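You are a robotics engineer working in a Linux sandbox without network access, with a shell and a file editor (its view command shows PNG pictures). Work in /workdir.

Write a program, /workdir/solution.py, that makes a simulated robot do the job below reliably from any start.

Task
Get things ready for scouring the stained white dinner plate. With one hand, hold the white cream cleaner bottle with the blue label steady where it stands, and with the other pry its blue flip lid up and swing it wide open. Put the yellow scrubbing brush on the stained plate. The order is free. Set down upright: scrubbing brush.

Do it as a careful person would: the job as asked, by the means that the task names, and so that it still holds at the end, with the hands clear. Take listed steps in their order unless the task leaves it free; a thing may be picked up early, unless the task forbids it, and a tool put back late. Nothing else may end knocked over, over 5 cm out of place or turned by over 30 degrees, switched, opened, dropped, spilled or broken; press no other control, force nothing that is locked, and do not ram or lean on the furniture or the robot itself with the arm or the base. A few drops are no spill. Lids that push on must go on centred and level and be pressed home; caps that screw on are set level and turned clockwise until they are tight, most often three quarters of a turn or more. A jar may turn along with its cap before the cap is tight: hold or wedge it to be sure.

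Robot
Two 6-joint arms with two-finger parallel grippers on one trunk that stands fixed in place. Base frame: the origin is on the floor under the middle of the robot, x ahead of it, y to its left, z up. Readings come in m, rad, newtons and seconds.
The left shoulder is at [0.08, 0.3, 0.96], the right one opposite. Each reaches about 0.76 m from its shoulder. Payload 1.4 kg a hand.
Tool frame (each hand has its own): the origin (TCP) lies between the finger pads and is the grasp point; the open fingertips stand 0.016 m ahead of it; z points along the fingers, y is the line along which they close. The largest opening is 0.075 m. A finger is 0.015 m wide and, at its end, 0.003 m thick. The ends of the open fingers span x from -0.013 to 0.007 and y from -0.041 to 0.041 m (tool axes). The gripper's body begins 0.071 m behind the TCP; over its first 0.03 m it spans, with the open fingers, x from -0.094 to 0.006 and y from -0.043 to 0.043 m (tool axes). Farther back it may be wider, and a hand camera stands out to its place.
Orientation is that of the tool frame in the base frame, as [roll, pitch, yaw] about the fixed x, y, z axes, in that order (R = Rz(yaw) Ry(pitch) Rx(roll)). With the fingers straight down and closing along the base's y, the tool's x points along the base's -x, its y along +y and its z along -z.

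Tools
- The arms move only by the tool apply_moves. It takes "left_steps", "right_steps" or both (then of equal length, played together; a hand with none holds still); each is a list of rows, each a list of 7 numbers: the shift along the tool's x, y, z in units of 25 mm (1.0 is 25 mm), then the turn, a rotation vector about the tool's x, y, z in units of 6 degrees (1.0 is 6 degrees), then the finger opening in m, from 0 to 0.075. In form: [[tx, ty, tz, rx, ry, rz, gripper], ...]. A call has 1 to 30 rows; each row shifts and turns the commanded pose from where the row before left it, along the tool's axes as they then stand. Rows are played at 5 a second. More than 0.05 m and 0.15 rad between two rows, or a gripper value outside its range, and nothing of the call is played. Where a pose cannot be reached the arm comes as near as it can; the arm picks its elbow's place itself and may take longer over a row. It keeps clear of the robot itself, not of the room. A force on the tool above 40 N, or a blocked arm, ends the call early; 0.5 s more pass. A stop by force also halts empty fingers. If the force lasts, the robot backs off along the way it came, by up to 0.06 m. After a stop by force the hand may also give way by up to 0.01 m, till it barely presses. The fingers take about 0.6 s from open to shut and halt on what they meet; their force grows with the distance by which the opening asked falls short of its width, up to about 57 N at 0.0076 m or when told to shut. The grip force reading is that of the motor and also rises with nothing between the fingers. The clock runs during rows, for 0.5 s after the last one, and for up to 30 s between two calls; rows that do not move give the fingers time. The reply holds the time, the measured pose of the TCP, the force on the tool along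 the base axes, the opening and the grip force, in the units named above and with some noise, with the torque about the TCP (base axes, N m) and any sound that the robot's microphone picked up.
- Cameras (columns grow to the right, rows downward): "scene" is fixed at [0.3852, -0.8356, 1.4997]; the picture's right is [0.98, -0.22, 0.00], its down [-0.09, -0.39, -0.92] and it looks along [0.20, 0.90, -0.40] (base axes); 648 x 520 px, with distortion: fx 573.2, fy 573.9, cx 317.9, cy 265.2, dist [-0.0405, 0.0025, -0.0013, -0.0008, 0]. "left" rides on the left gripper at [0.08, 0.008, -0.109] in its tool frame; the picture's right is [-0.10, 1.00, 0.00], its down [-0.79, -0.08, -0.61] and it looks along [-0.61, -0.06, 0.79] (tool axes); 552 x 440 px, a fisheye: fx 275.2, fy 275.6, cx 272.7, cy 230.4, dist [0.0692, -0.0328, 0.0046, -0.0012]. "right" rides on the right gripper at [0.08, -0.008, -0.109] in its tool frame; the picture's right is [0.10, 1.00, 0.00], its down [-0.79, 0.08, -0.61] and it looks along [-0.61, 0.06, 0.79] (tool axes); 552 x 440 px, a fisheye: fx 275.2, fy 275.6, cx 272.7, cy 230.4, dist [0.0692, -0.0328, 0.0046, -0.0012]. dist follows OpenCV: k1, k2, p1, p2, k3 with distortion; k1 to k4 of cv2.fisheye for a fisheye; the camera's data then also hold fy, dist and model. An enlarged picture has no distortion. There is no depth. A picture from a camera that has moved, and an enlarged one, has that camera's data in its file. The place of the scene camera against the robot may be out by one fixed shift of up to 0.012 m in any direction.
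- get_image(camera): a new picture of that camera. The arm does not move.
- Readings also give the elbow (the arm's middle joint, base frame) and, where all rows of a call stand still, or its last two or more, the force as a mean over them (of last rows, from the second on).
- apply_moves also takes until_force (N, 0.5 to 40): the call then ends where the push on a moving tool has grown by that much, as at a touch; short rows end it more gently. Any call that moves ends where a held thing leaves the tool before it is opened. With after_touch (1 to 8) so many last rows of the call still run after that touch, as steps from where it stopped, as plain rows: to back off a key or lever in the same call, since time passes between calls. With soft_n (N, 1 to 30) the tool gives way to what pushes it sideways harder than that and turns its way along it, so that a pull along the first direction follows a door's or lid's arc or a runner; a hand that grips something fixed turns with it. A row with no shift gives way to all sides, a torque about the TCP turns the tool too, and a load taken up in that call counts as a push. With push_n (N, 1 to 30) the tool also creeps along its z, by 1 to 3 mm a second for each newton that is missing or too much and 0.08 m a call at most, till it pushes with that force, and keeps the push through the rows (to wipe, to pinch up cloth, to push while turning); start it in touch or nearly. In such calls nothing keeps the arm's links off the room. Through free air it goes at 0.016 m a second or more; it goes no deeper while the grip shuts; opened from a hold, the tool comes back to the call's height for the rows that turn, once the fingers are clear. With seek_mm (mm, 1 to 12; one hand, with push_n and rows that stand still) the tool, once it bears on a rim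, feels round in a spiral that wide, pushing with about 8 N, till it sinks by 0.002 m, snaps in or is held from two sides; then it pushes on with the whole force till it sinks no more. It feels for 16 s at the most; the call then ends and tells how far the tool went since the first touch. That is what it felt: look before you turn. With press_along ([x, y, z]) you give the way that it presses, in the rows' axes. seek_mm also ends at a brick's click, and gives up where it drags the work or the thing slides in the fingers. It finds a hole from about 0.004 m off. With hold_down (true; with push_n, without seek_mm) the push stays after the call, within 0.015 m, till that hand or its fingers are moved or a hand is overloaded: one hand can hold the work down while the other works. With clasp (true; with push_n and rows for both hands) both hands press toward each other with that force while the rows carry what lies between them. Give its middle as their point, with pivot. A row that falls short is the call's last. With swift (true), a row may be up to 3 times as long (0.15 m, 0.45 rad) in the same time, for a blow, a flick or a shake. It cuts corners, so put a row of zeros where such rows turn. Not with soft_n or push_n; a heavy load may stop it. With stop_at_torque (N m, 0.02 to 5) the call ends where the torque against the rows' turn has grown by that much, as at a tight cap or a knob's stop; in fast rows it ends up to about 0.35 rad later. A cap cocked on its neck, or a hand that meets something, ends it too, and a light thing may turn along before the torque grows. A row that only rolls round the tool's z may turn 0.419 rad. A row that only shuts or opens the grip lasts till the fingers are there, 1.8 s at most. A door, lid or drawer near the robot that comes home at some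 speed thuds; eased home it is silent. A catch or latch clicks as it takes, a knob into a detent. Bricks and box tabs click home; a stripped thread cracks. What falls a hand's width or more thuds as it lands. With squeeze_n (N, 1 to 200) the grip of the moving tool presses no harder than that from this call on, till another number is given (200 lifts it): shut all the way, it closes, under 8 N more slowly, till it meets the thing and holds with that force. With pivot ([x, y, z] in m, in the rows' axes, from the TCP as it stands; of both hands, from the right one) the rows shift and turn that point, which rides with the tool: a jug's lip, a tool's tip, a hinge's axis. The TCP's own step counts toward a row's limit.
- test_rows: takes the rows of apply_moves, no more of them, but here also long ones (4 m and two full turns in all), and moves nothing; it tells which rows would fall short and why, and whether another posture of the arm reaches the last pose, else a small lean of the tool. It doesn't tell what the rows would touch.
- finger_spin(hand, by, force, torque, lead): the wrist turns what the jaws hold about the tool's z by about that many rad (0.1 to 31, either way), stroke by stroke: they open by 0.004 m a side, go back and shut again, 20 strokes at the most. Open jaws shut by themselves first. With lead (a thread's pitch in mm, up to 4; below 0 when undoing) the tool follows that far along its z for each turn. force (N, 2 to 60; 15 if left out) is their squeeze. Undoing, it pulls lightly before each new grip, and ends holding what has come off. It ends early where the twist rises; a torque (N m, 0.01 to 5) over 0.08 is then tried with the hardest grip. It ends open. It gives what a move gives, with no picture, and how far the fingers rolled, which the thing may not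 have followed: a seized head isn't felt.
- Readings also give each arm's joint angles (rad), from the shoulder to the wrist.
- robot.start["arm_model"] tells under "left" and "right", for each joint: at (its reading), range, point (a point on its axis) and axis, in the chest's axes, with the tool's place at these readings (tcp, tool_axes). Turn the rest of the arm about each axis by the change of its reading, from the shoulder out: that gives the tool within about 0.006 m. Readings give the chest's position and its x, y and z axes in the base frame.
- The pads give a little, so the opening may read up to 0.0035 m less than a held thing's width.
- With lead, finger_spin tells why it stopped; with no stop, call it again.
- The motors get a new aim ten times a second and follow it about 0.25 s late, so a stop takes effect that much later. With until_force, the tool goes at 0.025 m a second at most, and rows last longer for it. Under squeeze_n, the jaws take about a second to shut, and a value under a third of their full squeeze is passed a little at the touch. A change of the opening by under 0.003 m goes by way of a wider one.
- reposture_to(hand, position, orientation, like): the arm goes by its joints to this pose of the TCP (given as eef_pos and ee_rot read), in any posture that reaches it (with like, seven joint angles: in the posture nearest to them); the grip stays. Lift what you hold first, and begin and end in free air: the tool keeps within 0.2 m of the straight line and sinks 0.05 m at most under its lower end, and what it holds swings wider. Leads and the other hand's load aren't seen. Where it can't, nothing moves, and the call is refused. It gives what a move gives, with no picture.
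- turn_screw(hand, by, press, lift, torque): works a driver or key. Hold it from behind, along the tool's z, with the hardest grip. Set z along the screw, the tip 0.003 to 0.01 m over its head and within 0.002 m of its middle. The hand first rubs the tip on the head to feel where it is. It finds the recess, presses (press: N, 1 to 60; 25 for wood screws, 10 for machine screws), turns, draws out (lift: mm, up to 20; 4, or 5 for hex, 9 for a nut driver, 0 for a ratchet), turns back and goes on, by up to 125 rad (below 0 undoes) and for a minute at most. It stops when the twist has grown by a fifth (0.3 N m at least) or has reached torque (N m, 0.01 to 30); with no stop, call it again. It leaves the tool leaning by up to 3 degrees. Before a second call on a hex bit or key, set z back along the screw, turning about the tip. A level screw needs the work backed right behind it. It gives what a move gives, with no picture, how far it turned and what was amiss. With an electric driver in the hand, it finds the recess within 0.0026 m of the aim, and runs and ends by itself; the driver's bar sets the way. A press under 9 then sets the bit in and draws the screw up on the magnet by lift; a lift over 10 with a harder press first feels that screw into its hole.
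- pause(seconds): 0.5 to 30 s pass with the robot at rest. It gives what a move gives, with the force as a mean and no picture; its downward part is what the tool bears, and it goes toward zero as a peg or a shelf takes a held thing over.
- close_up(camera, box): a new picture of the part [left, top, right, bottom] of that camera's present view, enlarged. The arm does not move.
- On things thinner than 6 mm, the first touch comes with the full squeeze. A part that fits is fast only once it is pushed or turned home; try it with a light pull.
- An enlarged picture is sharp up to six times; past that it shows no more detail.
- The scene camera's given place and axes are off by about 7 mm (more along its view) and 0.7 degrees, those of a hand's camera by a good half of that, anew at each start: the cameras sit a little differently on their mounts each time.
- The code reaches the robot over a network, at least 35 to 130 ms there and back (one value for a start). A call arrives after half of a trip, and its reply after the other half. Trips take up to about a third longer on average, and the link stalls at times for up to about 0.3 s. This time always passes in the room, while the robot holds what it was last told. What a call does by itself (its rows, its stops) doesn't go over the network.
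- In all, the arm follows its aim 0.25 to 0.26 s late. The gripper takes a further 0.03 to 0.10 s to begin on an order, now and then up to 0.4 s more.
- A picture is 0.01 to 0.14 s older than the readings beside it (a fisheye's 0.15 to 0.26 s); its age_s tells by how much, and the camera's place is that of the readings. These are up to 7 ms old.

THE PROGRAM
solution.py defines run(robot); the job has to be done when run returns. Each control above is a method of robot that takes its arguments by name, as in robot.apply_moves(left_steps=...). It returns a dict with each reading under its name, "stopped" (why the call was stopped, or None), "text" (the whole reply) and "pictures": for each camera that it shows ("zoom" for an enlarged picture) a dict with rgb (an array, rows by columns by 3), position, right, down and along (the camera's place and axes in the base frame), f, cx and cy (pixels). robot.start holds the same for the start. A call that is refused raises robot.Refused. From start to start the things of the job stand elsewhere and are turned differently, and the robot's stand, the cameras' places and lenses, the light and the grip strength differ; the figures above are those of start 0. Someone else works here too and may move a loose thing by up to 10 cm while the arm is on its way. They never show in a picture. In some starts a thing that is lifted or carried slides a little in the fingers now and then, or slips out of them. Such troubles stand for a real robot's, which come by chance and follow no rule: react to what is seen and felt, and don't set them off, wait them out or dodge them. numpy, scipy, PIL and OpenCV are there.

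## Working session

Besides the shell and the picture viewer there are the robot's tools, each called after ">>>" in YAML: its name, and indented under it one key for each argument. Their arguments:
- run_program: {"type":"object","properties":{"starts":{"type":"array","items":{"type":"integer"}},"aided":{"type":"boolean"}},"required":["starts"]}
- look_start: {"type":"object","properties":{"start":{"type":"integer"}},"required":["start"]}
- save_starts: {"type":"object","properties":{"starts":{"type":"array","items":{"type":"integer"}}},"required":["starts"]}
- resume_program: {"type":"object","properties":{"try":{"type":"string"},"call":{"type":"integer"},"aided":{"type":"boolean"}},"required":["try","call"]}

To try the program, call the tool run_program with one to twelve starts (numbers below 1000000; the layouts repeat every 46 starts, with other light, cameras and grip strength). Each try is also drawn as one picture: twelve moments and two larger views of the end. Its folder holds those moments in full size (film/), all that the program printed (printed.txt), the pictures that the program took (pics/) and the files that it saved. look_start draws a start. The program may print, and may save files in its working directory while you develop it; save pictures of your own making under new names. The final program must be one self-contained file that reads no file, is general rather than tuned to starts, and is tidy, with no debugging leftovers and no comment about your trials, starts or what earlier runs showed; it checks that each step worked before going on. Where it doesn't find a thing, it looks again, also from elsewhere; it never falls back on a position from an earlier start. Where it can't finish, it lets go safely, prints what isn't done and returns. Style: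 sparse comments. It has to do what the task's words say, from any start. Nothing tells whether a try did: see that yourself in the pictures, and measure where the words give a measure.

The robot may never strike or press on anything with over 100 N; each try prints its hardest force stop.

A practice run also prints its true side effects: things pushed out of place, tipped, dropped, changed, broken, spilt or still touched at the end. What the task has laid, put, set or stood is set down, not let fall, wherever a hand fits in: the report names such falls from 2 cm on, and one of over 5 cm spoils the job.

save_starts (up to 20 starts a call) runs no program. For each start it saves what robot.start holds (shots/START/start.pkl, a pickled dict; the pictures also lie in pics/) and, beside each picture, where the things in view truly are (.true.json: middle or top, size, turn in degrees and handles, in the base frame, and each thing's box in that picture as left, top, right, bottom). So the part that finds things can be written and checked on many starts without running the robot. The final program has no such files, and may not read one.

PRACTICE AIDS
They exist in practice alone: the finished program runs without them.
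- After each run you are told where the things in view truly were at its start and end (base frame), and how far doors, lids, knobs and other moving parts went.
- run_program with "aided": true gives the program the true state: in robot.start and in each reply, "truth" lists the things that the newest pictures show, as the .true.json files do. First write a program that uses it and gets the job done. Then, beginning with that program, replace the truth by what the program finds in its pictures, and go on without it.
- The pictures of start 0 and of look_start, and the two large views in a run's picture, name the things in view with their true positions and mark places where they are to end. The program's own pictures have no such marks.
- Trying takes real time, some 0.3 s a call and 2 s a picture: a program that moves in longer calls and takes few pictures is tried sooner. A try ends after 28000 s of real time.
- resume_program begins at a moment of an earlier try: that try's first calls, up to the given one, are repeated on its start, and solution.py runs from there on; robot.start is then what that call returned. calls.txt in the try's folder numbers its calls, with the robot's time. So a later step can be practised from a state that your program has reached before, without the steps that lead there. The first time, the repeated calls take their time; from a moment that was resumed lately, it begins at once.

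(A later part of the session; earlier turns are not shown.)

View /workdir/dev/m.png

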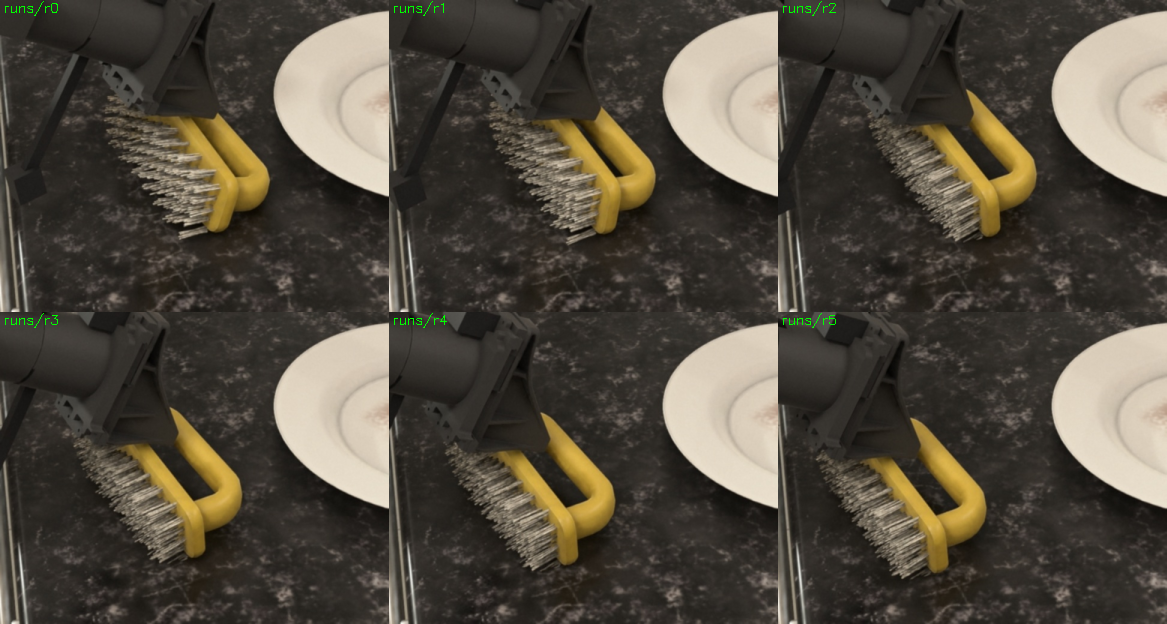

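```bash
cd /workdir && wc -l src/*.py && cat src/1_vision.py
```

```text
  440 src/1_vision.py
  261 src/2_plan.py
  423 src/3_robot.py
 1124 total
"""Sets the scrubbing brush on the stained plate, then holds the cream cleaner and opens its flip lid."""
import copy
from itertools import product

import cv2
import numpy as np
from numpy.linalg import inv, norm
from scipy.ndimage import gaussian_filter1d, map_coordinates
from scipy.spatial.distance import cdist
from scipy.spatial.transform import Rotation

X, Y, Z = np.eye(3)
COUNTER = 0.90


def unit(v):
    return v / (norm(v, axis=-1, keepdims=True) + 1e-12)


def wrap(degrees):
    return (degrees + 180) % 360 - 180


def azimuth(v):
    return np.degrees(np.arctan2(v[1], v[0]))


def shift(offset):
    T = np.tile(np.eye(4), np.shape(offset)[:-1] + (1, 1))
    T[..., :3, 3] = offset
    return T


def spin(axis, degrees):
    T = np.tile(np.eye(4), np.shape(degrees) + (1, 1))
    turns = np.multiply.outer(np.radians(np.ravel(degrees)), axis)
    T[..., :3, :3] = Rotation.from_rotvec(turns).as_matrix().reshape(np.shape(degrees) + (3, 3))
    return T


def along(axis, lengths):
    return shift(np.multiply.outer(lengths, axis))


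def apply(T, points):
    return np.atleast_2d(points) @ np.swapaxes(T[..., :3, :3], -1, -2) + T[..., None, :3, 3]


def carried(T, balls):
    centres = apply(T, balls[:, :3])
    return np.concatenate([centres, np.broadcast_to(balls[:, 3:], centres.shape[:-1] + (1,))], -1)


def frame(x):
    """Pose of a thing from its parameters: position, lean about the base's x and y, yaw (degrees)."""
    return shift(x[:3]) @ spin(x[3] * X + x[4] * Y, 1) @ spin(Z, x[5])


def parameters(T):
    lean = np.degrees(np.cross(Z, T[:3, 2]))
    return np.r_[T[:3, 3], lean[:2], azimuth((spin(lean, -1) @ T)[:3, 0])]


# ---------------------------------------------------------------- pictures

class View:
    def __init__(self, picture, offset=0.0):
        self.rgb = cv2.GaussianBlur(picture["rgb"].astype(np.float32), (0, 0), 0.8)
        self.size = np.array(self.rgb.shape[1::-1])
        self.pos = np.array(picture["position"], float) + offset
        u, _, v = np.linalg.svd(np.array([picture["right"], picture["down"], picture["along"]], float))
        self.axes = u @ v
        self.f = np.array([picture["f"], picture.get("fy", picture["f"])])
        self.c = np.array([picture["cx"], picture["cy"]])
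        self.fisheye = picture.get("model") == "fisheye"
        self.k = list(picture.get("dist", []))[:4 if self.fisheye else 2]
        self.clear = np.ones(self.rgb.shape[:2], np.float32)

    def hide(self, balls, target):
        """Leaves out the pixels covered by those of the balls that are nearer than the target."""
        centres = balls[:, :3] - self.pos
        tangent = norm(centres, axis=1) ** 2 - balls[:, 3] ** 2
        near = (tangent > 0) & (norm(centres[:, :2], axis=1) < norm((target - self.pos)[:2]))
        rays = self.ray(np.stack(np.meshgrid(*(np.arange(1.5, n, 4) for n in self.size)), -1))
        free = (rays @ centres[near].T < np.sqrt(tangent[near])).all(-1)
        self.clear = cv2.resize(free.astype(np.float32), tuple(self.size))
        return self

    def moved(self, T):
        view = copy.copy(self)
        view.pos, view.axes = apply(T, self.pos)[0], self.axes @ T[:3, :3].T
        return view

    def gain(self, t):
        return np.polyval(self.k[::-1] + [1], np.minimum(t * t, 2.5))

    def project(self, points):
        d = (points - self.pos) @ self.axes.T
        r = np.hypot(d[..., 0], d[..., 1]) + 1e-12
        t = np.arctan2(r, d[..., 2]) if self.fisheye else r / np.maximum(d[..., 2], 0.01)
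        return d[..., :2] * (t * self.gain(t) / r)[..., None] * self.f + self.c

    def ray(self, uv):
        m = (uv - self.c) / self.f
        t = r = norm(m, axis=-1, keepdims=True) + 1e-12
        for _ in range(8):
            t = r / self.gain(t)
        t = t if self.fisheye else np.arctan(t)
        return np.concatenate([m / r * np.sin(t), np.cos(t)], -1) @ self.axes

    def scale(self, point):
        """Pixels per metre at a point."""
        side = unit(np.cross(point - self.pos, self.axes[1]))
        return norm(self.project(point + 1e-3 * side) - self.project(point)) * 1e3

    def inside(self, uv, margin=0):
        return np.all((uv >= margin) & (uv <= self.size - 1 - margin), -1)

    def box(self, points, margin):
        """Left, top, right and bottom of the pixels within a margin (m) of the points."""
        uv, r = self.project(np.atleast_2d(points)), max(margin * self.scale(np.atleast_2d(points).mean(0)), 12)
        return np.r_[np.clip(uv.min(0) - r, 0, self.size - 24), np.clip(uv.max(0) + r, 24, self.size)].astype(int).tolist()


def sample(image, uv):
    if image.ndim == 3:
        return np.stack([sample(image[..., k], uv) for k in range(image.shape[2])], -1)
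    return map_coordinates(image, [uv[..., 1], uv[..., 0]], order=1, mode="nearest")


def ramp(x, low, high):
    return np.clip((x - low) / (high - low), 0, 1)


def blue(rgb):
    r, b = np.maximum(rgb[..., 0], 0.75 * rgb[..., 1]), rgb[..., 2]
    grey = (abs(b - r) < 0.15 * r) & (r > 50)
    if grey.any():
        b = b * np.median(r[grey] / b[grey])
    return ramp((b - r) / (b + r + 30), 0.05, 0.17)


def yellow(rgb):
    r, g, b = rgb[..., 0], rgb[..., 1], rgb[..., 2]
    warm = np.minimum(r, g)
    return ramp((warm - b) / (warm + b + 40), 0.10, 0.24) * ramp(r / (g + 1), 0.82, 0.92) * ramp(warm, 35, 60)


def china(rgb):
    """White, or the yellow of a brush that stands on it."""
    low, high = rgb.min(-1), rgb.max(-1)
    white = ramp(low / np.percentile(low[::4, ::4], 98), 0.35, 0.6) * ramp(low / (high + 1), 0.55, 0.7)
    return np.maximum(white, 0.6 * yellow(rgb))


class Silhouette:
    """A thing's coloured convex parts in a picture, less the blinds that hide them."""

    def __init__(self, view, thing, x):
        parts, blinds = thing.visible(apply(inv(frame(x)), view.pos)[0])
        self.view, self.vertices = view, np.vstack(parts + blinds)
        self.blind = np.arange(len(parts + blinds)) >= len(parts)
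        self.points = thing.placed(x, self.vertices)
        self.uv = np.clip(view.project(self.points), -9000, 9000).astype(np.float32)
        ends = np.cumsum([0] + [len(part) for part in parts + blinds])
        self.hulls = [a + cv2.convexHull(self.uv[a:b], returnPoints=False)[:, 0] for a, b in zip(ends, ends[1:])]

    def mask(self, size):
        mask = np.zeros(2 * size[::-1], np.uint8)
        for hull, blind in zip(self.hulls, self.blind):
            corners = (self.uv[hull] + 0.5) * 2 * size / self.view.size - 0.5
            cv2.fillConvexPoly(mask, np.round(corners * 16).astype(np.int32), 0 if blind else 255, shift=4)
        return cv2.resize(mask, tuple(size), interpolation=cv2.INTER_AREA).astype(np.float32) / 255

    def outline(self, gap):
        """Samples along the edge, a gap (m) apart, each as two vertices, the share of the second and the outward normal."""
        i, j = np.hstack(self.hulls), np.hstack([np.roll(hull, -1) for hull in self.hulls])
        owner = np.repeat(np.arange(len(self.hulls)), [len(hull) for hull in self.hulls])
        edge = self.uv[j] - self.uv[i]
        length = norm(self.points[j] - self.points[i], axis=1) + 1e-9
        run = np.cumsum(length)
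        at = np.arange(gap / 2, run[-1], gap)
        e = np.searchsorted(run, at)
        share, normal = np.c_[1 - (run[e] - at) / length[e]], unit(edge[e, ::-1] * [1, -1])
        probe = self.view.project(self.points[i[e]] * (1 - share) + self.points[j[e]] * share) + 0.3 * normal
        q = probe[:, None] - self.uv[i]
        firsts = np.searchsorted(owner, np.arange(len(self.hulls)))
        within = np.minimum.reduceat(edge[:, 0] * q[..., 1] - edge[:, 1] * q[..., 0], firsts, 1) > 0
        blind = self.blind[owner[e]]
        keep = (within.any(1) == blind) & ~within[:, self.blind].any(1)
        keep &= self.view.inside(probe, 4) & (sample(self.view.clear, probe) > 0.5)
        return i[e][keep], j[e][keep], share[keep], np.where(blind[:, None], -normal, normal)[keep]


def search(view, tone, thing, guesses, radius):
    """Slides the silhouette of each guess over the picture; gives (overlap, parameters), the best first."""
    found, maps = [], {}
    for x in guesses:
        middle = apply(frame(x), thing.middle)[0]
        px = view.scale(middle)
        step = max(1, int(px * thing.grain))
        size, r = view.size // step, int(radius * px / step) + 1
        if step not in maps:
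            maps[step] = [cv2.resize(m, tuple(size), interpolation=cv2.INTER_AREA) for m in (tone * view.clear, 1 - view.clear)]
        mask = Silhouette(view, thing, x).mask(size)
        if mask.sum() < 20:
            continue
        u, v, w, h = cv2.boundingRect((mask > 0).astype(np.uint8))
        rim = int(0.02 * px / step) + 1
        mask = np.pad(mask[v:v + h, u:u + w], rim)
        around = cv2.dilate(mask, np.ones((2 * rim + 1, 2 * rim + 1))) - mask
        shown, hidden = (np.pad(m, r + rim)[v:v + h + 2 * (r + rim), u:u + w + 2 * (r + rim)] for m in maps[step])
        inner, outer, lost = (cv2.matchTemplate(*pair, cv2.TM_CCORR) for pair in ((shown, mask), (shown, around), (hidden, mask)))
        _, overlap, _, at = cv2.minMaxLoc(inner / (mask.sum() + outer - 0.8 * lost))
        ray = view.ray(view.project(middle) + (np.array(at) - r) * view.size / size)
        moved = view.pos + ray * norm(middle - view.pos) - middle
        found.append((overlap, np.r_[x[:3] + moved, x[3:]]))
    return sorted(found, key=lambda item: -item[0])


def fit(view, tone, thing, prior, spread, reaches, start=None):
    """Pulls the silhouette onto the picture's edges; gives the share of it that matches and the parameters."""
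    x, spread, match = np.array(prior if start is None else start, float), np.array(spread, float), 0.0
    px = view.scale(apply(frame(x), thing.middle)[0])
    for reach in np.maximum(np.array(reaches) * px, 2.5):
        shape = Silhouette(view, thing, x)
        i, j, share, normal = shape.outline(thing.grain)
        if len(i) < 12:
            return 0.0, x

        def pixels(y):
            points = thing.placed(y, shape.vertices)
            return view.project(points[i] * (1 - share) + points[j] * share)

        uv = pixels(x)
        t, dt = np.linspace(-2 * reach, 2 * reach, 41, retstep=True)
        line = uv[:, None] + t[:, None] * normal[:, None]
        if reach > max(0.0025 * px, 2.5):
            edge = np.maximum(-gaussian_filter1d(sample(tone, line), 1.2, axis=1, order=1), 0)
        else:
            slope = gaussian_filter1d(np.sqrt(sample(view.rgb, line) + 4), 1.2, axis=1, order=1)
            slope = norm(slope, axis=2) / dt
            sides = sample(tone, uv[:, None] + np.c_[[-2, -1, 1, 2]] * (0.001 * px + 1.5) * normal[:, None])
            edge = slope / (slope + 0.5) * ramp(sides[:, :2].max(1) - sides[:, 2:].min(1), 0, 0.4)[:, None]
        k = np.argmax((edge * np.exp(-0.3 * (t / reach) ** 2))[:, 1:-1], 1) + 1
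        a, b, c = (edge[np.arange(len(k)), k + d] for d in (-1, 0, 1))
        offset = t[k] + dt * np.clip(0.5 * (a - c) / (a - 2 * b + c - 1e-9), -1, 1)
        weight = ramp(b / (np.percentile(b, 75) + 1e-6), 0.15, 0.6)
        jac = np.stack([((pixels(x + 0.01 * d) - uv) * normal).sum(1) * 100 for d in np.diag(spread)], 1)
        noise, move = max(0.8, reach / 4), np.zeros(len(x))
        for n in range(8):
            miss = (offset - jac @ move) / noise / (1 + 3 / (1 + n))
            weighted = jac.T * weight / (1 + miss ** 2) ** 2 / noise ** 2 * min(1, 60 / len(i))
            move = np.linalg.solve(weighted @ jac + np.eye(len(x)), weighted @ offset + (prior - x) / spread)
        x = x + move * spread
        match = np.mean((weight > 0) & (abs(offset - jac @ move) < 1 + 0.0004 * px))
    return match, x


# ---------------------------------------------------------------- the things, as convex parts

def ring(radius, z, n=40):
    a = np.linspace(0, 2 * np.pi, n, endpoint=False)
    return np.column_stack([np.column_stack([np.cos(a), np.sin(a)]) * radius, np.full(n, z)])


class Thing:
    farthest, foot = 1.0, 0.0

    def visible(self, eye):
        return self.parts, []

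    def stances(self, x):
        """The ways it may rest there, each with the doubt that it must overcome."""
        return [(x, 0)]

    def pose(self, x):
        return frame(x)

    def placed(self, x, vertices):
        return apply(self.pose(x), vertices)

    def corners(self, x):
        return self.placed(x, np.vstack(self.parts))

    def solid(self, x):
        return carried(self.pose(x), self.balls)


class Plate(Thing):
    name, colour, middle, grain, yaws = "plate", staticmethod(china), 0.02 * Z, 0.005, [0]
    parts = [np.vstack([ring(0.135, 0.024), ring(0.135, 0.021), ring(0.08, 0.0)])]
    balls = np.array([[*p, 0.014] for p in np.vstack([ring(0.122, 0.012, 36), ring(0.095, 0.006, 24)])])


class Brush(Thing):
    """Its x runs along the handle toward the point; the origin lies under its middle. A seventh parameter is its roll."""
    name, colour, middle, grain = "brush", staticmethod(yellow), 0.04 * Z, 0.003
    yaws, fallen = range(0, 360, 15), 105.5
    bar = np.array([-0.0096, 0, 0.0743])
    balls = np.array([[x, 0, z, r] for x in np.linspace(-0.055, 0.05, 5) for z, r in ((0.025, 0.032), (0.066, 0.019))])

    def __init__(self):
        plan = np.array([[-81.6, 17], [-76.6, 23.2], [37.6, 31.6], [53.6, 28.6], [78.6, 8.3], [81.6, 4]])
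        plan = np.vstack([plan, plan * [1, -1]])
        inner = plan - 2.4 * unit(plan * [0.2, 1])
        layers = ((inner, 23.3), (plan, 25.7), (plan, 33.3), (inner, 35.7))
        block = np.vstack([np.column_stack([edge, np.full(len(edge), z)]) for edge, z in layers])
        path = np.array([[-65.7, 35.7], [-66.7, 59.9], [-61.5, 70], [-51.7, 74.3],
                         [32.5, 74.3], [42.3, 70], [49.9, 59.9], [54.3, 35.7]])
        way = unit(np.diff(path, axis=0))
        way = unit(np.vstack([way[:1], way[1:] + way[:-1], way[-1:]]))
        c, s = ring(1, 0, 12).T[:2]
        cuts = [np.column_stack([p[0] - 9.7 * d[1] * c, 14.4 * s, p[1] + 9.7 * d[0] * c]) for p, d in zip(path, way)]
        self.parts = [part / 1000 for part in [block] + [np.vstack(pair) for pair in zip(cuts, cuts[1:])]]

    def stances(self, x):
        return [(np.r_[x[:6], side * self.fallen], 0.05 * abs(side)) for side in (0, 1, -1)]

    def upright(self, x):
        return abs(x[6]) < 30

    def pose(self, x):
        side = x[6] / self.fallen
        return frame(x) @ shift([0, 0.04 * side, 0.037 * abs(side)]) @ spin(Y, -4.6 * abs(side)) @ spin(X, x[6])


class Cap(Thing):
    """The origin is the middle of the seam and the lid's tab faces -y. A seventh parameter is the lid's angle."""
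    name, colour, middle, grain = "lid", staticmethod(blue), 0.01 * Z, 0.001
    hinge = np.array([0, 0.020, 0.002])
    lid = np.vstack([ring(0.01955, 0), ring(0.01955, 0.0085), ring(0.019, 0.0099), ring(0.0176, 0.0105)])
    tab = np.array(list(product((-0.006, 0.006), (-0.018, -0.0235), (0.003, 0.005))))
    parts = [lid, tab, np.vstack([ring(0.01955, 0), ring(0.01955, -0.0137)])]
    neck = np.vstack([ring(0.0168, -0.0137), ring(0.0175, -0.03)])
    shoulder = np.vstack([ring(0.017, -0.018), ring([0.0325, 0.0225], -0.042), ring([0.039, 0.0245], -0.056)])

    def swing(self, degrees):
        return shift(self.hinge) @ spin(X, -degrees) @ shift(-self.hinge)

    def visible(self, eye):
        return self.parts[:3], [self.neck, self.shoulder] if eye[2] < -0.0137 else []

    def placed(self, x, vertices):
        n = len(self.lid) + len(self.tab)
        return super().placed(x, np.vstack([apply(self.swing(x[6]), vertices[:n]), vertices[n:]]))


class Bottle(Cap):
    """The cap with the blue of the front and back labels."""
    name, middle, grain, yaws, farthest = "bottle", -0.08 * Z, 0.002, range(0, 360, 15), 0.85
    foot = 0.205
    balls = np.array([[x, 0, z, 0.025] for x in (-0.017, 0.017) for z in np.linspace(-0.185, -0.06, 6)]
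                     + [[0, 0, -0.035, 0.027], [0, 0, -0.003, 0.023]])

    def __init__(self):
        self.parts, self.normals = list(Cap.parts), []
        for side, half, top, bottom in ((-1, 0.0378, -0.071, -0.186), (1, 0.0345, -0.089, -0.180)):
            xs = half * np.array([-1, -0.91, -0.75, -0.45, 0, 0.45, 0.75, 0.91, 1])
            edge = np.column_stack([xs, side * 0.0234 * (1 - abs(xs / 0.04) ** 2.6) ** (1 / 2.6), 0 * xs])
            for k, (a, b) in enumerate(zip(edge, edge[1:])):
                solid = side < 0 or k in (0, 7)
                for band in [(top, bottom)] if solid else [(top, top - 0.01), (bottom + 0.003, bottom)]:
                    self.parts.append(np.array([p + z * Z for p in (a, b) for z in band]))
                    self.normals.append(side * unit(np.cross(Z, b - a)))

    def visible(self, eye):
        cap, blinds = super().visible(eye)
        labels = [part for part, normal in zip(self.parts[3:], self.normals) if unit(eye - part[0]) @ normal > 0.03]
        return cap + labels, blinds[:1]


PLATE, BRUSH, BOTTLE, CAP = Plate(), Brush(), Bottle(), Cap()
LID_ANGLES = range(0, 151, 10)


def standing(thing, xy, yaw=0.0):
    return np.array([*xy[:2], COUNTER + thing.foot, 0, 0, yaw] + [0] * (thing is not PLATE))


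def turned(x, yaws):
    return [np.r_[x[:5], yaw, x[6:]] for yaw in yaws]


def candidates(view, thing):
    """Places on the counter where the thing may stand, the likeliest first."""
    tone, guesses, places = thing.colour(view.rgb), [], []
    for xy in product(np.arange(0.35, 0.96, 0.1), np.arange(-0.75, 0.56, 0.1)):
        x = standing(thing, xy)
        middle = x[:3] + thing.middle
        left, top, right, bottom = view.box(middle, 0.05)
        ahead = unit(middle - view.pos) @ view.axes[2] > 0.5
        if ahead and view.inside(view.project(middle)) and tone[top:bottom, left:right].max() > 0.7:
            guesses += turned(x, thing.yaws[::3])
    for overlap, x in search(view, tone, thing, guesses, 0.06):
        ray = x[:3] + thing.middle - view.pos
        x[:3] += ray * (standing(thing, x)[2] - x[2]) / min(ray[2], -0.05)
        fresh = all(norm(x[:2] - other[:2]) > 0.1 for other in places)
        if overlap > 0.15 and fresh and norm(x[:2]) < thing.farthest:
            places.append(x)
    return places[:3]


def locate(view, thing, guesses, radius, spread):
    """Best fit near the guesses: its quality, from 0 to 1, and its parameters."""
    tone, best = thing.colour(view.rgb), (0.0, guesses[0])
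    for _, x in search(view, tone, thing, guesses, radius)[:5]:
        prior = np.r_[guesses[0][:5], x[5:]]
        match, x = fit(view, tone, thing, prior, spread[:len(x)], [0.008, 0.006, 0.004, 0.003, 0.002, 0.001], x)
        for overlap, _ in search(view, tone, thing, [x], 0):
            best = max(best, (np.sqrt(match * overlap), x), key=lambda item: item[0])
    return best


def locate_lid(view, x, angles):
    """Fits the cap at each of the lid's angles; those near x's own are preferred."""
    fits = [locate(view, CAP, [np.r_[x[:6], angle]], 0.012, [0.008] * 3 + [1.5, 1.5, 2, 2 if angle > 8 else 0.2])
            for angle in angles]
    return max(fits, key=lambda item: item[0] - 0.002 * min(abs(item[1][6] - x[6]), 35))


FINGERTIPS = np.array([[0.0045, -0.0392, 0.015], [0.0045, 0.0392, 0.015]])


def mount_error(view):
    """The shift of a hand's camera that puts the open fingertips where they are seen; all in the tool frame."""
    grey, across, known = view.rgb.mean(2), [], []
    for tip in FINGERTIPS:
        r = int(0.014 * view.scale(tip))
        left, top = np.maximum(view.project(tip).astype(int) - r, 0)
        patch = grey[top:top + 2 * r, left:left + 2 * r]
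        _, labels = cv2.connectedComponents((patch < 0.55 * np.percentile(patch[:r // 2], 25)).astype(np.uint8))
        v, u = np.nonzero(labels == np.bincount(labels[-1], minlength=2)[1:].argmax() + 1)
        if len(v) < 100 or v.min() == 0:
            return None
        ray = view.ray(np.array([left + u[v < v.min() + r / 12].mean(), top + v.min()]))
        across.append(np.eye(3) - np.outer(ray, ray))
        known.append(across[-1] @ (tip - view.pos))
    error, residual = np.linalg.lstsq(np.vstack(across), np.hstack(known), rcond=None)[:2]
    return error if residual[0] < 0.002 ** 2 and norm(error) < 0.025 else None
```

```bash
cd /workdir && cat src/2_plan.py
```

```text
# ---------------------------------------------------------------- arms and plans

UPPER, FORE, WRIST, BEND = 0.264, 0.2521, 0.074, 13.8
TCP = np.array([0.0435, 0, 0.1666])
LOWEST, HIGHEST = np.array([-147, -88, 0, -88, -88, -118]), np.array([147, 118, 175, 88, 88, 118])
OPEN, STANDOFF, LIFT = 0.075, 0.09, 0.058
PRY_HEIGHTS = 0.0025, 0.0045, 0.001, 0.006


def tool(heading, tilt):
    """Fingers toward the heading, tilted down, closing level."""
    return spin(Z, heading) @ spin(Y, 90 + np.asarray(tilt))


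def trunk(side):
    return np.array([0.06, 0.3 * side, 0.96])


def posture(side, T):
    """Joint angles (degrees) for tool poses, and how much (m) the arm has in hand there."""
    x, y, z = (T[..., :3, k] for k in range(3))
    w = apply(T, -TCP)[..., 0, :] - trunk(side)
    out = unit(w * [1, 1, 0])
    pitch = (np.arctan2((z * out).sum(-1), z[..., 2]) + 1) % (2 * np.pi) - 1
    r, h = (w * out).sum(-1) - 0.02 - WRIST * np.sin(pitch), w[..., 2] - WRIST * np.cos(pitch)
    elbow = np.arccos(np.clip((r * r + h * h - UPPER ** 2 - FORE ** 2) / (2 * UPPER * FORE), -1, 1))
    lean = np.arctan2(r, h) - np.arctan2(FORE * np.sin(elbow), UPPER + FORE * np.cos(elbow))
    axis = out * np.cos(pitch)[..., None] - Z * np.sin(pitch)[..., None]
    swivel = np.arcsin(np.clip((z * np.cross(Z, out)).sum(-1), -1, 1))
    roll = np.arctan2(-(y * axis).sum(-1), (x * axis).sum(-1))
    q = np.stack([np.arctan2(w[..., 1], w[..., 0]), lean, elbow, pitch - lean - elbow, swivel, roll], -1)
    q = np.degrees(q) + [0, 0, BEND, -BEND, 0, 0]
    return q, np.minimum(UPPER + FORE - np.hypot(r, h), 0.002 * np.minimum(q - LOWEST, HIGHEST - q).min(-1))


def links(side, q):
    """Frames of the forearm, the wrist and the tool."""
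    q = np.moveaxis(q, -1, 0)
    shoulder = shift(trunk(side)) @ spin(Z, q[0]) @ shift(0.02 * X) @ spin(Y, q[1])
    forearm = shoulder @ shift(UPPER * Z) @ spin(Y, q[2] - BEND)
    wrist = forearm @ shift(FORE * Z) @ spin(Y, q[3] + BEND) @ shift(WRIST * Z)
    return forearm, wrist, wrist @ spin(X, -q[4]) @ spin(Z, q[5]) @ shift(TCP)


FOREARM = np.array([[0, 0, z, 0.045] for z in np.linspace(0, FORE, 5)])
MOTORS = np.array([[0, 0, 0, 0.038], [-0.07, 0, 0, 0.04]])
PALM = np.array([[x, y, -0.086, 0.019] for x in (-0.077, -0.044, -0.011) for y in (-0.03, 0, 0.03)]
                + [[-0.0435, 0, -0.125, 0.033], [0.08, 0, -0.109, 0.022], [0.05, 0, -0.115, 0.012], [0.02, 0, -0.115, 0.014]])
SIGHTLINE = np.linspace([0.07, 0, -0.095, 0], [0.015, 0, -0.02, 0], 8)
FINGER = [(0.009, 0.006, 1), (-0.012, 0.008, 2), (-0.036, 0.012, 3), (-0.06, 0.015, 4)]


def limbs(side, q, opening=None):
    """Balls that fill an arm; without an opening, the fingers are left out."""
    fingers = [[0.005 - r - 0.8 * (0.009 - z) * k / max(n - 1, 1), s * (opening / 2 + r), z, r]
               for z, r, n in FINGER for k in range(n) for s in (-1, 1) if opening is not None]
    shapes = FOREARM, MOTORS, np.vstack([PALM] + fingers)
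    return np.concatenate([carried(T, balls) for T, balls in zip(links(side, q), shapes)], -2)


def gap(balls, others):
    flat = balls.reshape(-1, 4)
    nearest = (cdist(flat[:, :3], others[:, :3]) - others[:, 3]).min(1) - flat[:, 3]
    return nearest.reshape(balls.shape[:-1]).min(-1)


def headroom(balls):
    return (balls[..., 2] - balls[..., 3]).min(-1) - COUNTER


def unease(room, wanted):
    """No cost with the wanted room to spare, 1 with a third of it, and steeply more below."""
    return (np.maximum(1 - room / wanted, 0) * 1.5) ** 2 + 2000 * np.maximum(0.004 - room, 0)


def strain(side, T, opening, obstacles, target=None):
    """Cost of tool poses. The fingers alone may touch the target."""
    q, slack = posture(side, T)
    cost, near = unease(slack, 0.03), slack > -0.01
    cost = np.where(near, cost, cost + 100)
    if near.any():
        body = limbs(side, q[near], opening)
        cost[near] += unease(headroom(body), 0.025)
        cost[near] += unease(gap(body, obstacles), 0.035)
        if target is not None:
            cost[near] += unease(gap(body[:, :len(FOREARM) + len(MOTORS) + len(PALM)], target), 0.015)
    return cost


def grid(*values):
    return np.array(list(product(*values)), float).T


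def route(side, start, goal, opening, obstacles):
    """Tool poses along the cheapest of many two-leg paths of the joints."""
    a, b = posture(side, np.stack([start, goal]))[0]
    detours = np.random.default_rng(0).normal(size=(150, 6)) * [15, 20, 20, 20, 10, 0] * np.c_[np.linspace(0, 1.5, 150)]
    via, t = ((a + b) / 2 + detours)[:, None], np.c_[np.linspace(0, 1, 11)[1:]]
    q = np.concatenate([a + (via - a) * t, via + (b - via) * t], 1)
    body, poses = limbs(side, q, opening), links(side, q)[2]
    cost = unease(gap(body, obstacles), 0.08) + unease(headroom(body), 0.05)
    cost += unease(0.002 * np.minimum(q - LOWEST - [0, 0, BEND, 0, 0, 0], HIGHEST - q).min(-1), 0.02)
    cost += unease(poses[..., 0, 3] - 0.15, 0.05) + unease(1.45 - body[..., 2].max(-1), 0.05)
    return poses[np.argmin(cost.mean(1) + 0.003 * norm(detours, axis=1))]


def reachable(side, T):
    return shift(max(0.003 - posture(side, T)[1], 0) * unit(trunk(side) - T[:3, 3])) @ T


def difference(a, b):
    """Shift and turn (degrees) from pose a to pose b, in a's axes."""
    d = inv(a) @ b
    return d[:3, 3], np.degrees(Rotation.from_matrix(d[:3, :3]).as_rotvec())


def between(a, b, share):
    """The pose that lies this share of the way from a to b."""
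    T = shift(a[:3, 3] + share * (b - a)[..., :3, 3])
    turn = Rotation.from_matrix(a[:3, :3].T @ b[..., :3, :3]).as_rotvec()
    T[..., :3, :3] = a[:3, :3] @ Rotation.from_rotvec(share * turn).as_matrix()
    return T


def backed(T, distance, rise=0.0):
    """The pose drawn back along the fingers, but never downward."""
    return shift(rise * Z - distance * unit(np.minimum(T[..., :3, 2], [1, 1, 0]))) @ T


def brush_grips(brush):
    """Tool poses in the brush's frame and their costs: astride its handle or, if it has fallen, with a finger through it."""
    if BRUSH.upright(brush):
        end, roll, tilt, offset = grid((0, 180), range(-36, 37, 12), (16, 20, 25, 30, 37, 45, 55, 68), (0, 0.016, 0.032))
        grips = spin(Z, end) @ along(-X, offset) @ spin(X, roll) @ shift(-0.004 * Z) @ tool(0, tilt)
        return shift(BRUSH.bar) @ grips, 20 * offset + abs(tilt - 37) / 60 + (roll / 20) ** 2, 0.06
    skew, tilt, roll = grid(range(-54, 55, 9), (0, 10, 20), (-90, 90))
    grips = spin(X, np.sign(brush[6]) * tilt) @ tool(skew - 90 * np.sign(brush[6]), 0) @ spin(Z, roll) @ shift(-0.008 * Z)
    return shift(BRUSH.bar) @ grips, (skew / 45) ** 2 + ((tilt - 10) / 20) ** 2, 0.04


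def plan_carry(brush, spots, extra, obstacles):
    """Gives (cost, side, grip in the brush's frame, the spot to set it on)."""
    grips, costs, opening = brush_grips(brush)
    picks, plans = BRUSH.pose(brush) @ grips, [(np.inf,)]
    for side in (1, -1):
        cost = costs + strain(side, picks, opening, obstacles[side], BRUSH.solid(brush))
        cost += 0.5 * strain(side, backed(picks, STANDOFF, 0.02), opening, obstacles[side])
        for k in np.flatnonzero(cost < min(20, cost.min() + 8)):
            drops = spots @ grips[k]
            way = shift(LIFT * Z) @ np.stack([between(picks[k], drops, share) for share in (0.15, 0.35, 0.6, 0.8, 1)])
            swept = carried(way @ inv(grips[k]), BRUSH.balls)
            total = unease(np.minimum(gap(swept, obstacles[side]), headroom(swept)), 0.025)
            total = (total + 0.5 * strain(side, way, 0.03, obstacles[side])).max(0)
            total += cost[k] + extra + 0.5 * strain(side, drops, 0.03, obstacles[side])
            plans.append((total.min(), side, grips[k], spots[total.argmin()]))
    return min(plans, key=lambda plan: plan[0])


def plan_brush(brush, plate, obstacles):
    """The carry to the plate or, where no grip suits both ends, to a spot that turns the brush toward it."""
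    side = 1 if norm(plate[:3] - trunk(1)) < norm(plate[:3] - trunk(-1)) else -1
    swing, end, short = grid(range(-30, 31, 10), (0, 180), np.linspace(0, 0.05, 6))
    goals = shift([*plate[:2], COUNTER + 0.011]) @ spin(Z, azimuth(plate[:3] - trunk(side)))
    goals, extra = goals @ along(-X, short) @ spin(Z, swing + end), (short / 0.02) ** 2 + abs(swing) / 100
    best = plan_carry(brush, goals, extra, obstacles) if BRUSH.upright(brush) else (np.inf,)
    if best[0] < 6:
        return best
    moves = product((0, -0.06) if brush[0] > 0.58 else (0,), (0, -0.07, 0.07),
                    (-90, -60, -30, 30, 60, 90) if BRUSH.upright(brush) else range(0, 360, 20))
    spots = [standing(BRUSH, brush[:2] + [dx, dy], brush[5] + turn) for dx, dy, turn in moves]
    extras = [3 + 10 * norm(spot[:2] - brush[:2]) + unease(gap(BRUSH.solid(spot), obstacles[side]), 0.05)
              + (plan_carry(spot, goals[swing == 0], extra[swing == 0], obstacles)[0] if BRUSH.upright(brush) else 0) for spot in spots]
    relay = plan_carry(brush, np.stack([frame(spot) for spot in spots]), np.array(extras), obstacles)
    return min(best, relay, key=lambda plan: plan[0])


def plan_roll(brush, obstacles):
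    """Gives (cost, side, tool poses): the fingertips hook behind a fallen brush's upper edge and draw it onto its bristles."""
    way = np.sign(brush[6])
    skew, tilt = grid(range(-80, 81, 10), (25, 32, 40))
    hooks = shift([0, -0.01 * way, 0.051]) @ tool(skew - 90 * way, tilt) @ shift([-0.005, 0, -0.016])
    paths = frame(brush) @ shift([[[0, 0, 0.02]], [[0, 0, 0]], [[0, 0.08 * way, 0]]]) @ hooks
    costs = {side: strain(side, paths, 0, obstacles[side]).max(0) + (skew / 50) ** 2 + abs(tilt - 25) / 20 for side in (1, -1)}
    return min((cost.min(), side, paths[:, cost.argmin()]) for side, cost in costs.items())


def pinches(angle, heading, tilt, height=0.0025):
    """Tool poses, in the bottle's frame, that take the lid by its sides; a shut one just above the seam."""
    if angle < 15:
        return CAP.swing(angle) @ shift(height * Z) @ tool(heading, tilt) @ shift([-0.0055, 0, -0.004])
    return shift(apply(CAP.swing(angle), 0.005 * Z)[0] + 0.002 * Z) @ tool(heading, tilt) @ shift(-0.002 * Z)


def plan_stroke(side, bottle, obstacles, holder):
    """Gives (cost, heading and tilt in the bottle's frame, the degrees to swing)."""
    obstacles = np.vstack([obstacles, holder + [0, 0, 0, 0.008]])
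    facing, skew, tilt = grid((90, -90), range(-40, 41, 8), range(-30, 61, 6))
    start, plans = pinches(bottle[6], facing + skew, tilt), []
    cost = (skew / 25) ** 2 + strain(side, frame(bottle) @ start, 0.06, obstacles, BOTTLE.solid(bottle))
    cost += 0.3 * strain(side, backed(frame(bottle) @ start, STANDOFF, 0.02), 0.06, obstacles)
    sightline = carried(frame(bottle) @ start, SIGHTLINE)
    cost += unease(np.maximum(gap(sightline, holder) + 0.02, 0.004), 0.04) * (4 if bottle[6] < 15 else 1)
    worst = 0
    for turn in (12, 24, 36):
        ends = frame(bottle) @ CAP.swing(turn) @ start
        worst = np.maximum(worst, strain(side, ends, 0.04, obstacles, BOTTLE.solid(bottle)))
        middle = tilt + np.sign(facing) * turn / 2
        total = cost + worst + ((middle - 10) / 40) ** 2 + (36 / turn - 1) * (2 if bottle[6] < 15 else 1)
        k = total.argmin()
        plans.append((total[k], facing[k] + skew[k], tilt[k], turn))
    return min(plans)


def bottle_grips():
    """Tool poses in the bottle's frame and their costs: across its flat body or, from any side, round its shoulder."""
    end, skew, tilt, height, depth = grid((0, 180), range(-21, 22, 7), (4, 12, 20), (-0.11, -0.09), (0.002, 0.016))
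    body = along(Z, height) @ tool(end + skew, tilt) @ along(-Z, depth)
    costs = (skew / 12) ** 2 + 30 * depth * (1 + abs(skew) / 4) + abs(tilt - 12) / 40
    heading, tilt, depth = grid(range(0, 360, 12), (-26, -18, -10), (0.002, 0.008))
    shoulder = shift(-0.03 * Z) @ tool(heading, tilt) @ along(-Z, depth)
    return np.vstack([body, shoulder]), np.r_[costs, 4 + 60 * depth]


GRIPS, GRIP_COSTS = bottle_grips()


def grip_costs(side, bottle, obstacles):
    holds = frame(bottle) @ GRIPS
    cost = GRIP_COSTS + strain(side, holds, 0.06, obstacles, BOTTLE.solid(bottle))
    cost += 0.5 * unease(posture(side, holds @ shift(0.01 * Z))[1], 0.005) * (GRIPS[:, 2, 3] > -0.06)
    return cost + 0.5 * strain(side, backed(holds, STANDOFF, 0.02), OPEN, obstacles)


def plan_hold(bottle, obstacles):
    """Gives (cost, side, grip) of the hold that leaves the other hand the most room at the lid."""
    best = 30, None, None
    for side in (1, -1):
        cost = grip_costs(side, bottle, obstacles)
        for k in np.argsort(cost)[:40]:
            total, holder = cost[k], limbs(side, posture(side, frame(bottle) @ GRIPS[k])[0], 0.05)
            for angle, weight in ((0, 1), (112, 0.5), (60, 0.5)):
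                if total < best[0]:
                    total += weight * plan_stroke(-side, np.r_[bottle[:6], angle], obstacles, holder)[0]
            if total < best[0]:
                best = total, side, GRIPS[k]
    return best


def nearest_reachable(bottle, obstacles, to_beat):
    """The place nearest to the bottle's own where both hands can work on it with ease, if it is worth the move."""
    far = max((1, -1), key=lambda side: norm(bottle[:3] - trunk(side)))
    best = to_beat, None
    for distance in (0.02, 0.035, 0.05, 0.07, 0.1, 0.14):
        x = np.r_[bottle[:2] + distance * unit((trunk(far) - bottle[:3])[:2]), bottle[2:]]
        penalty = 4 + 150 * distance
        if penalty < best[0]:
            cost, side, _ = plan_hold(x, obstacles)
            best = (cost + penalty, x) if side and cost + penalty < best[0] else best
    return best[1]
```

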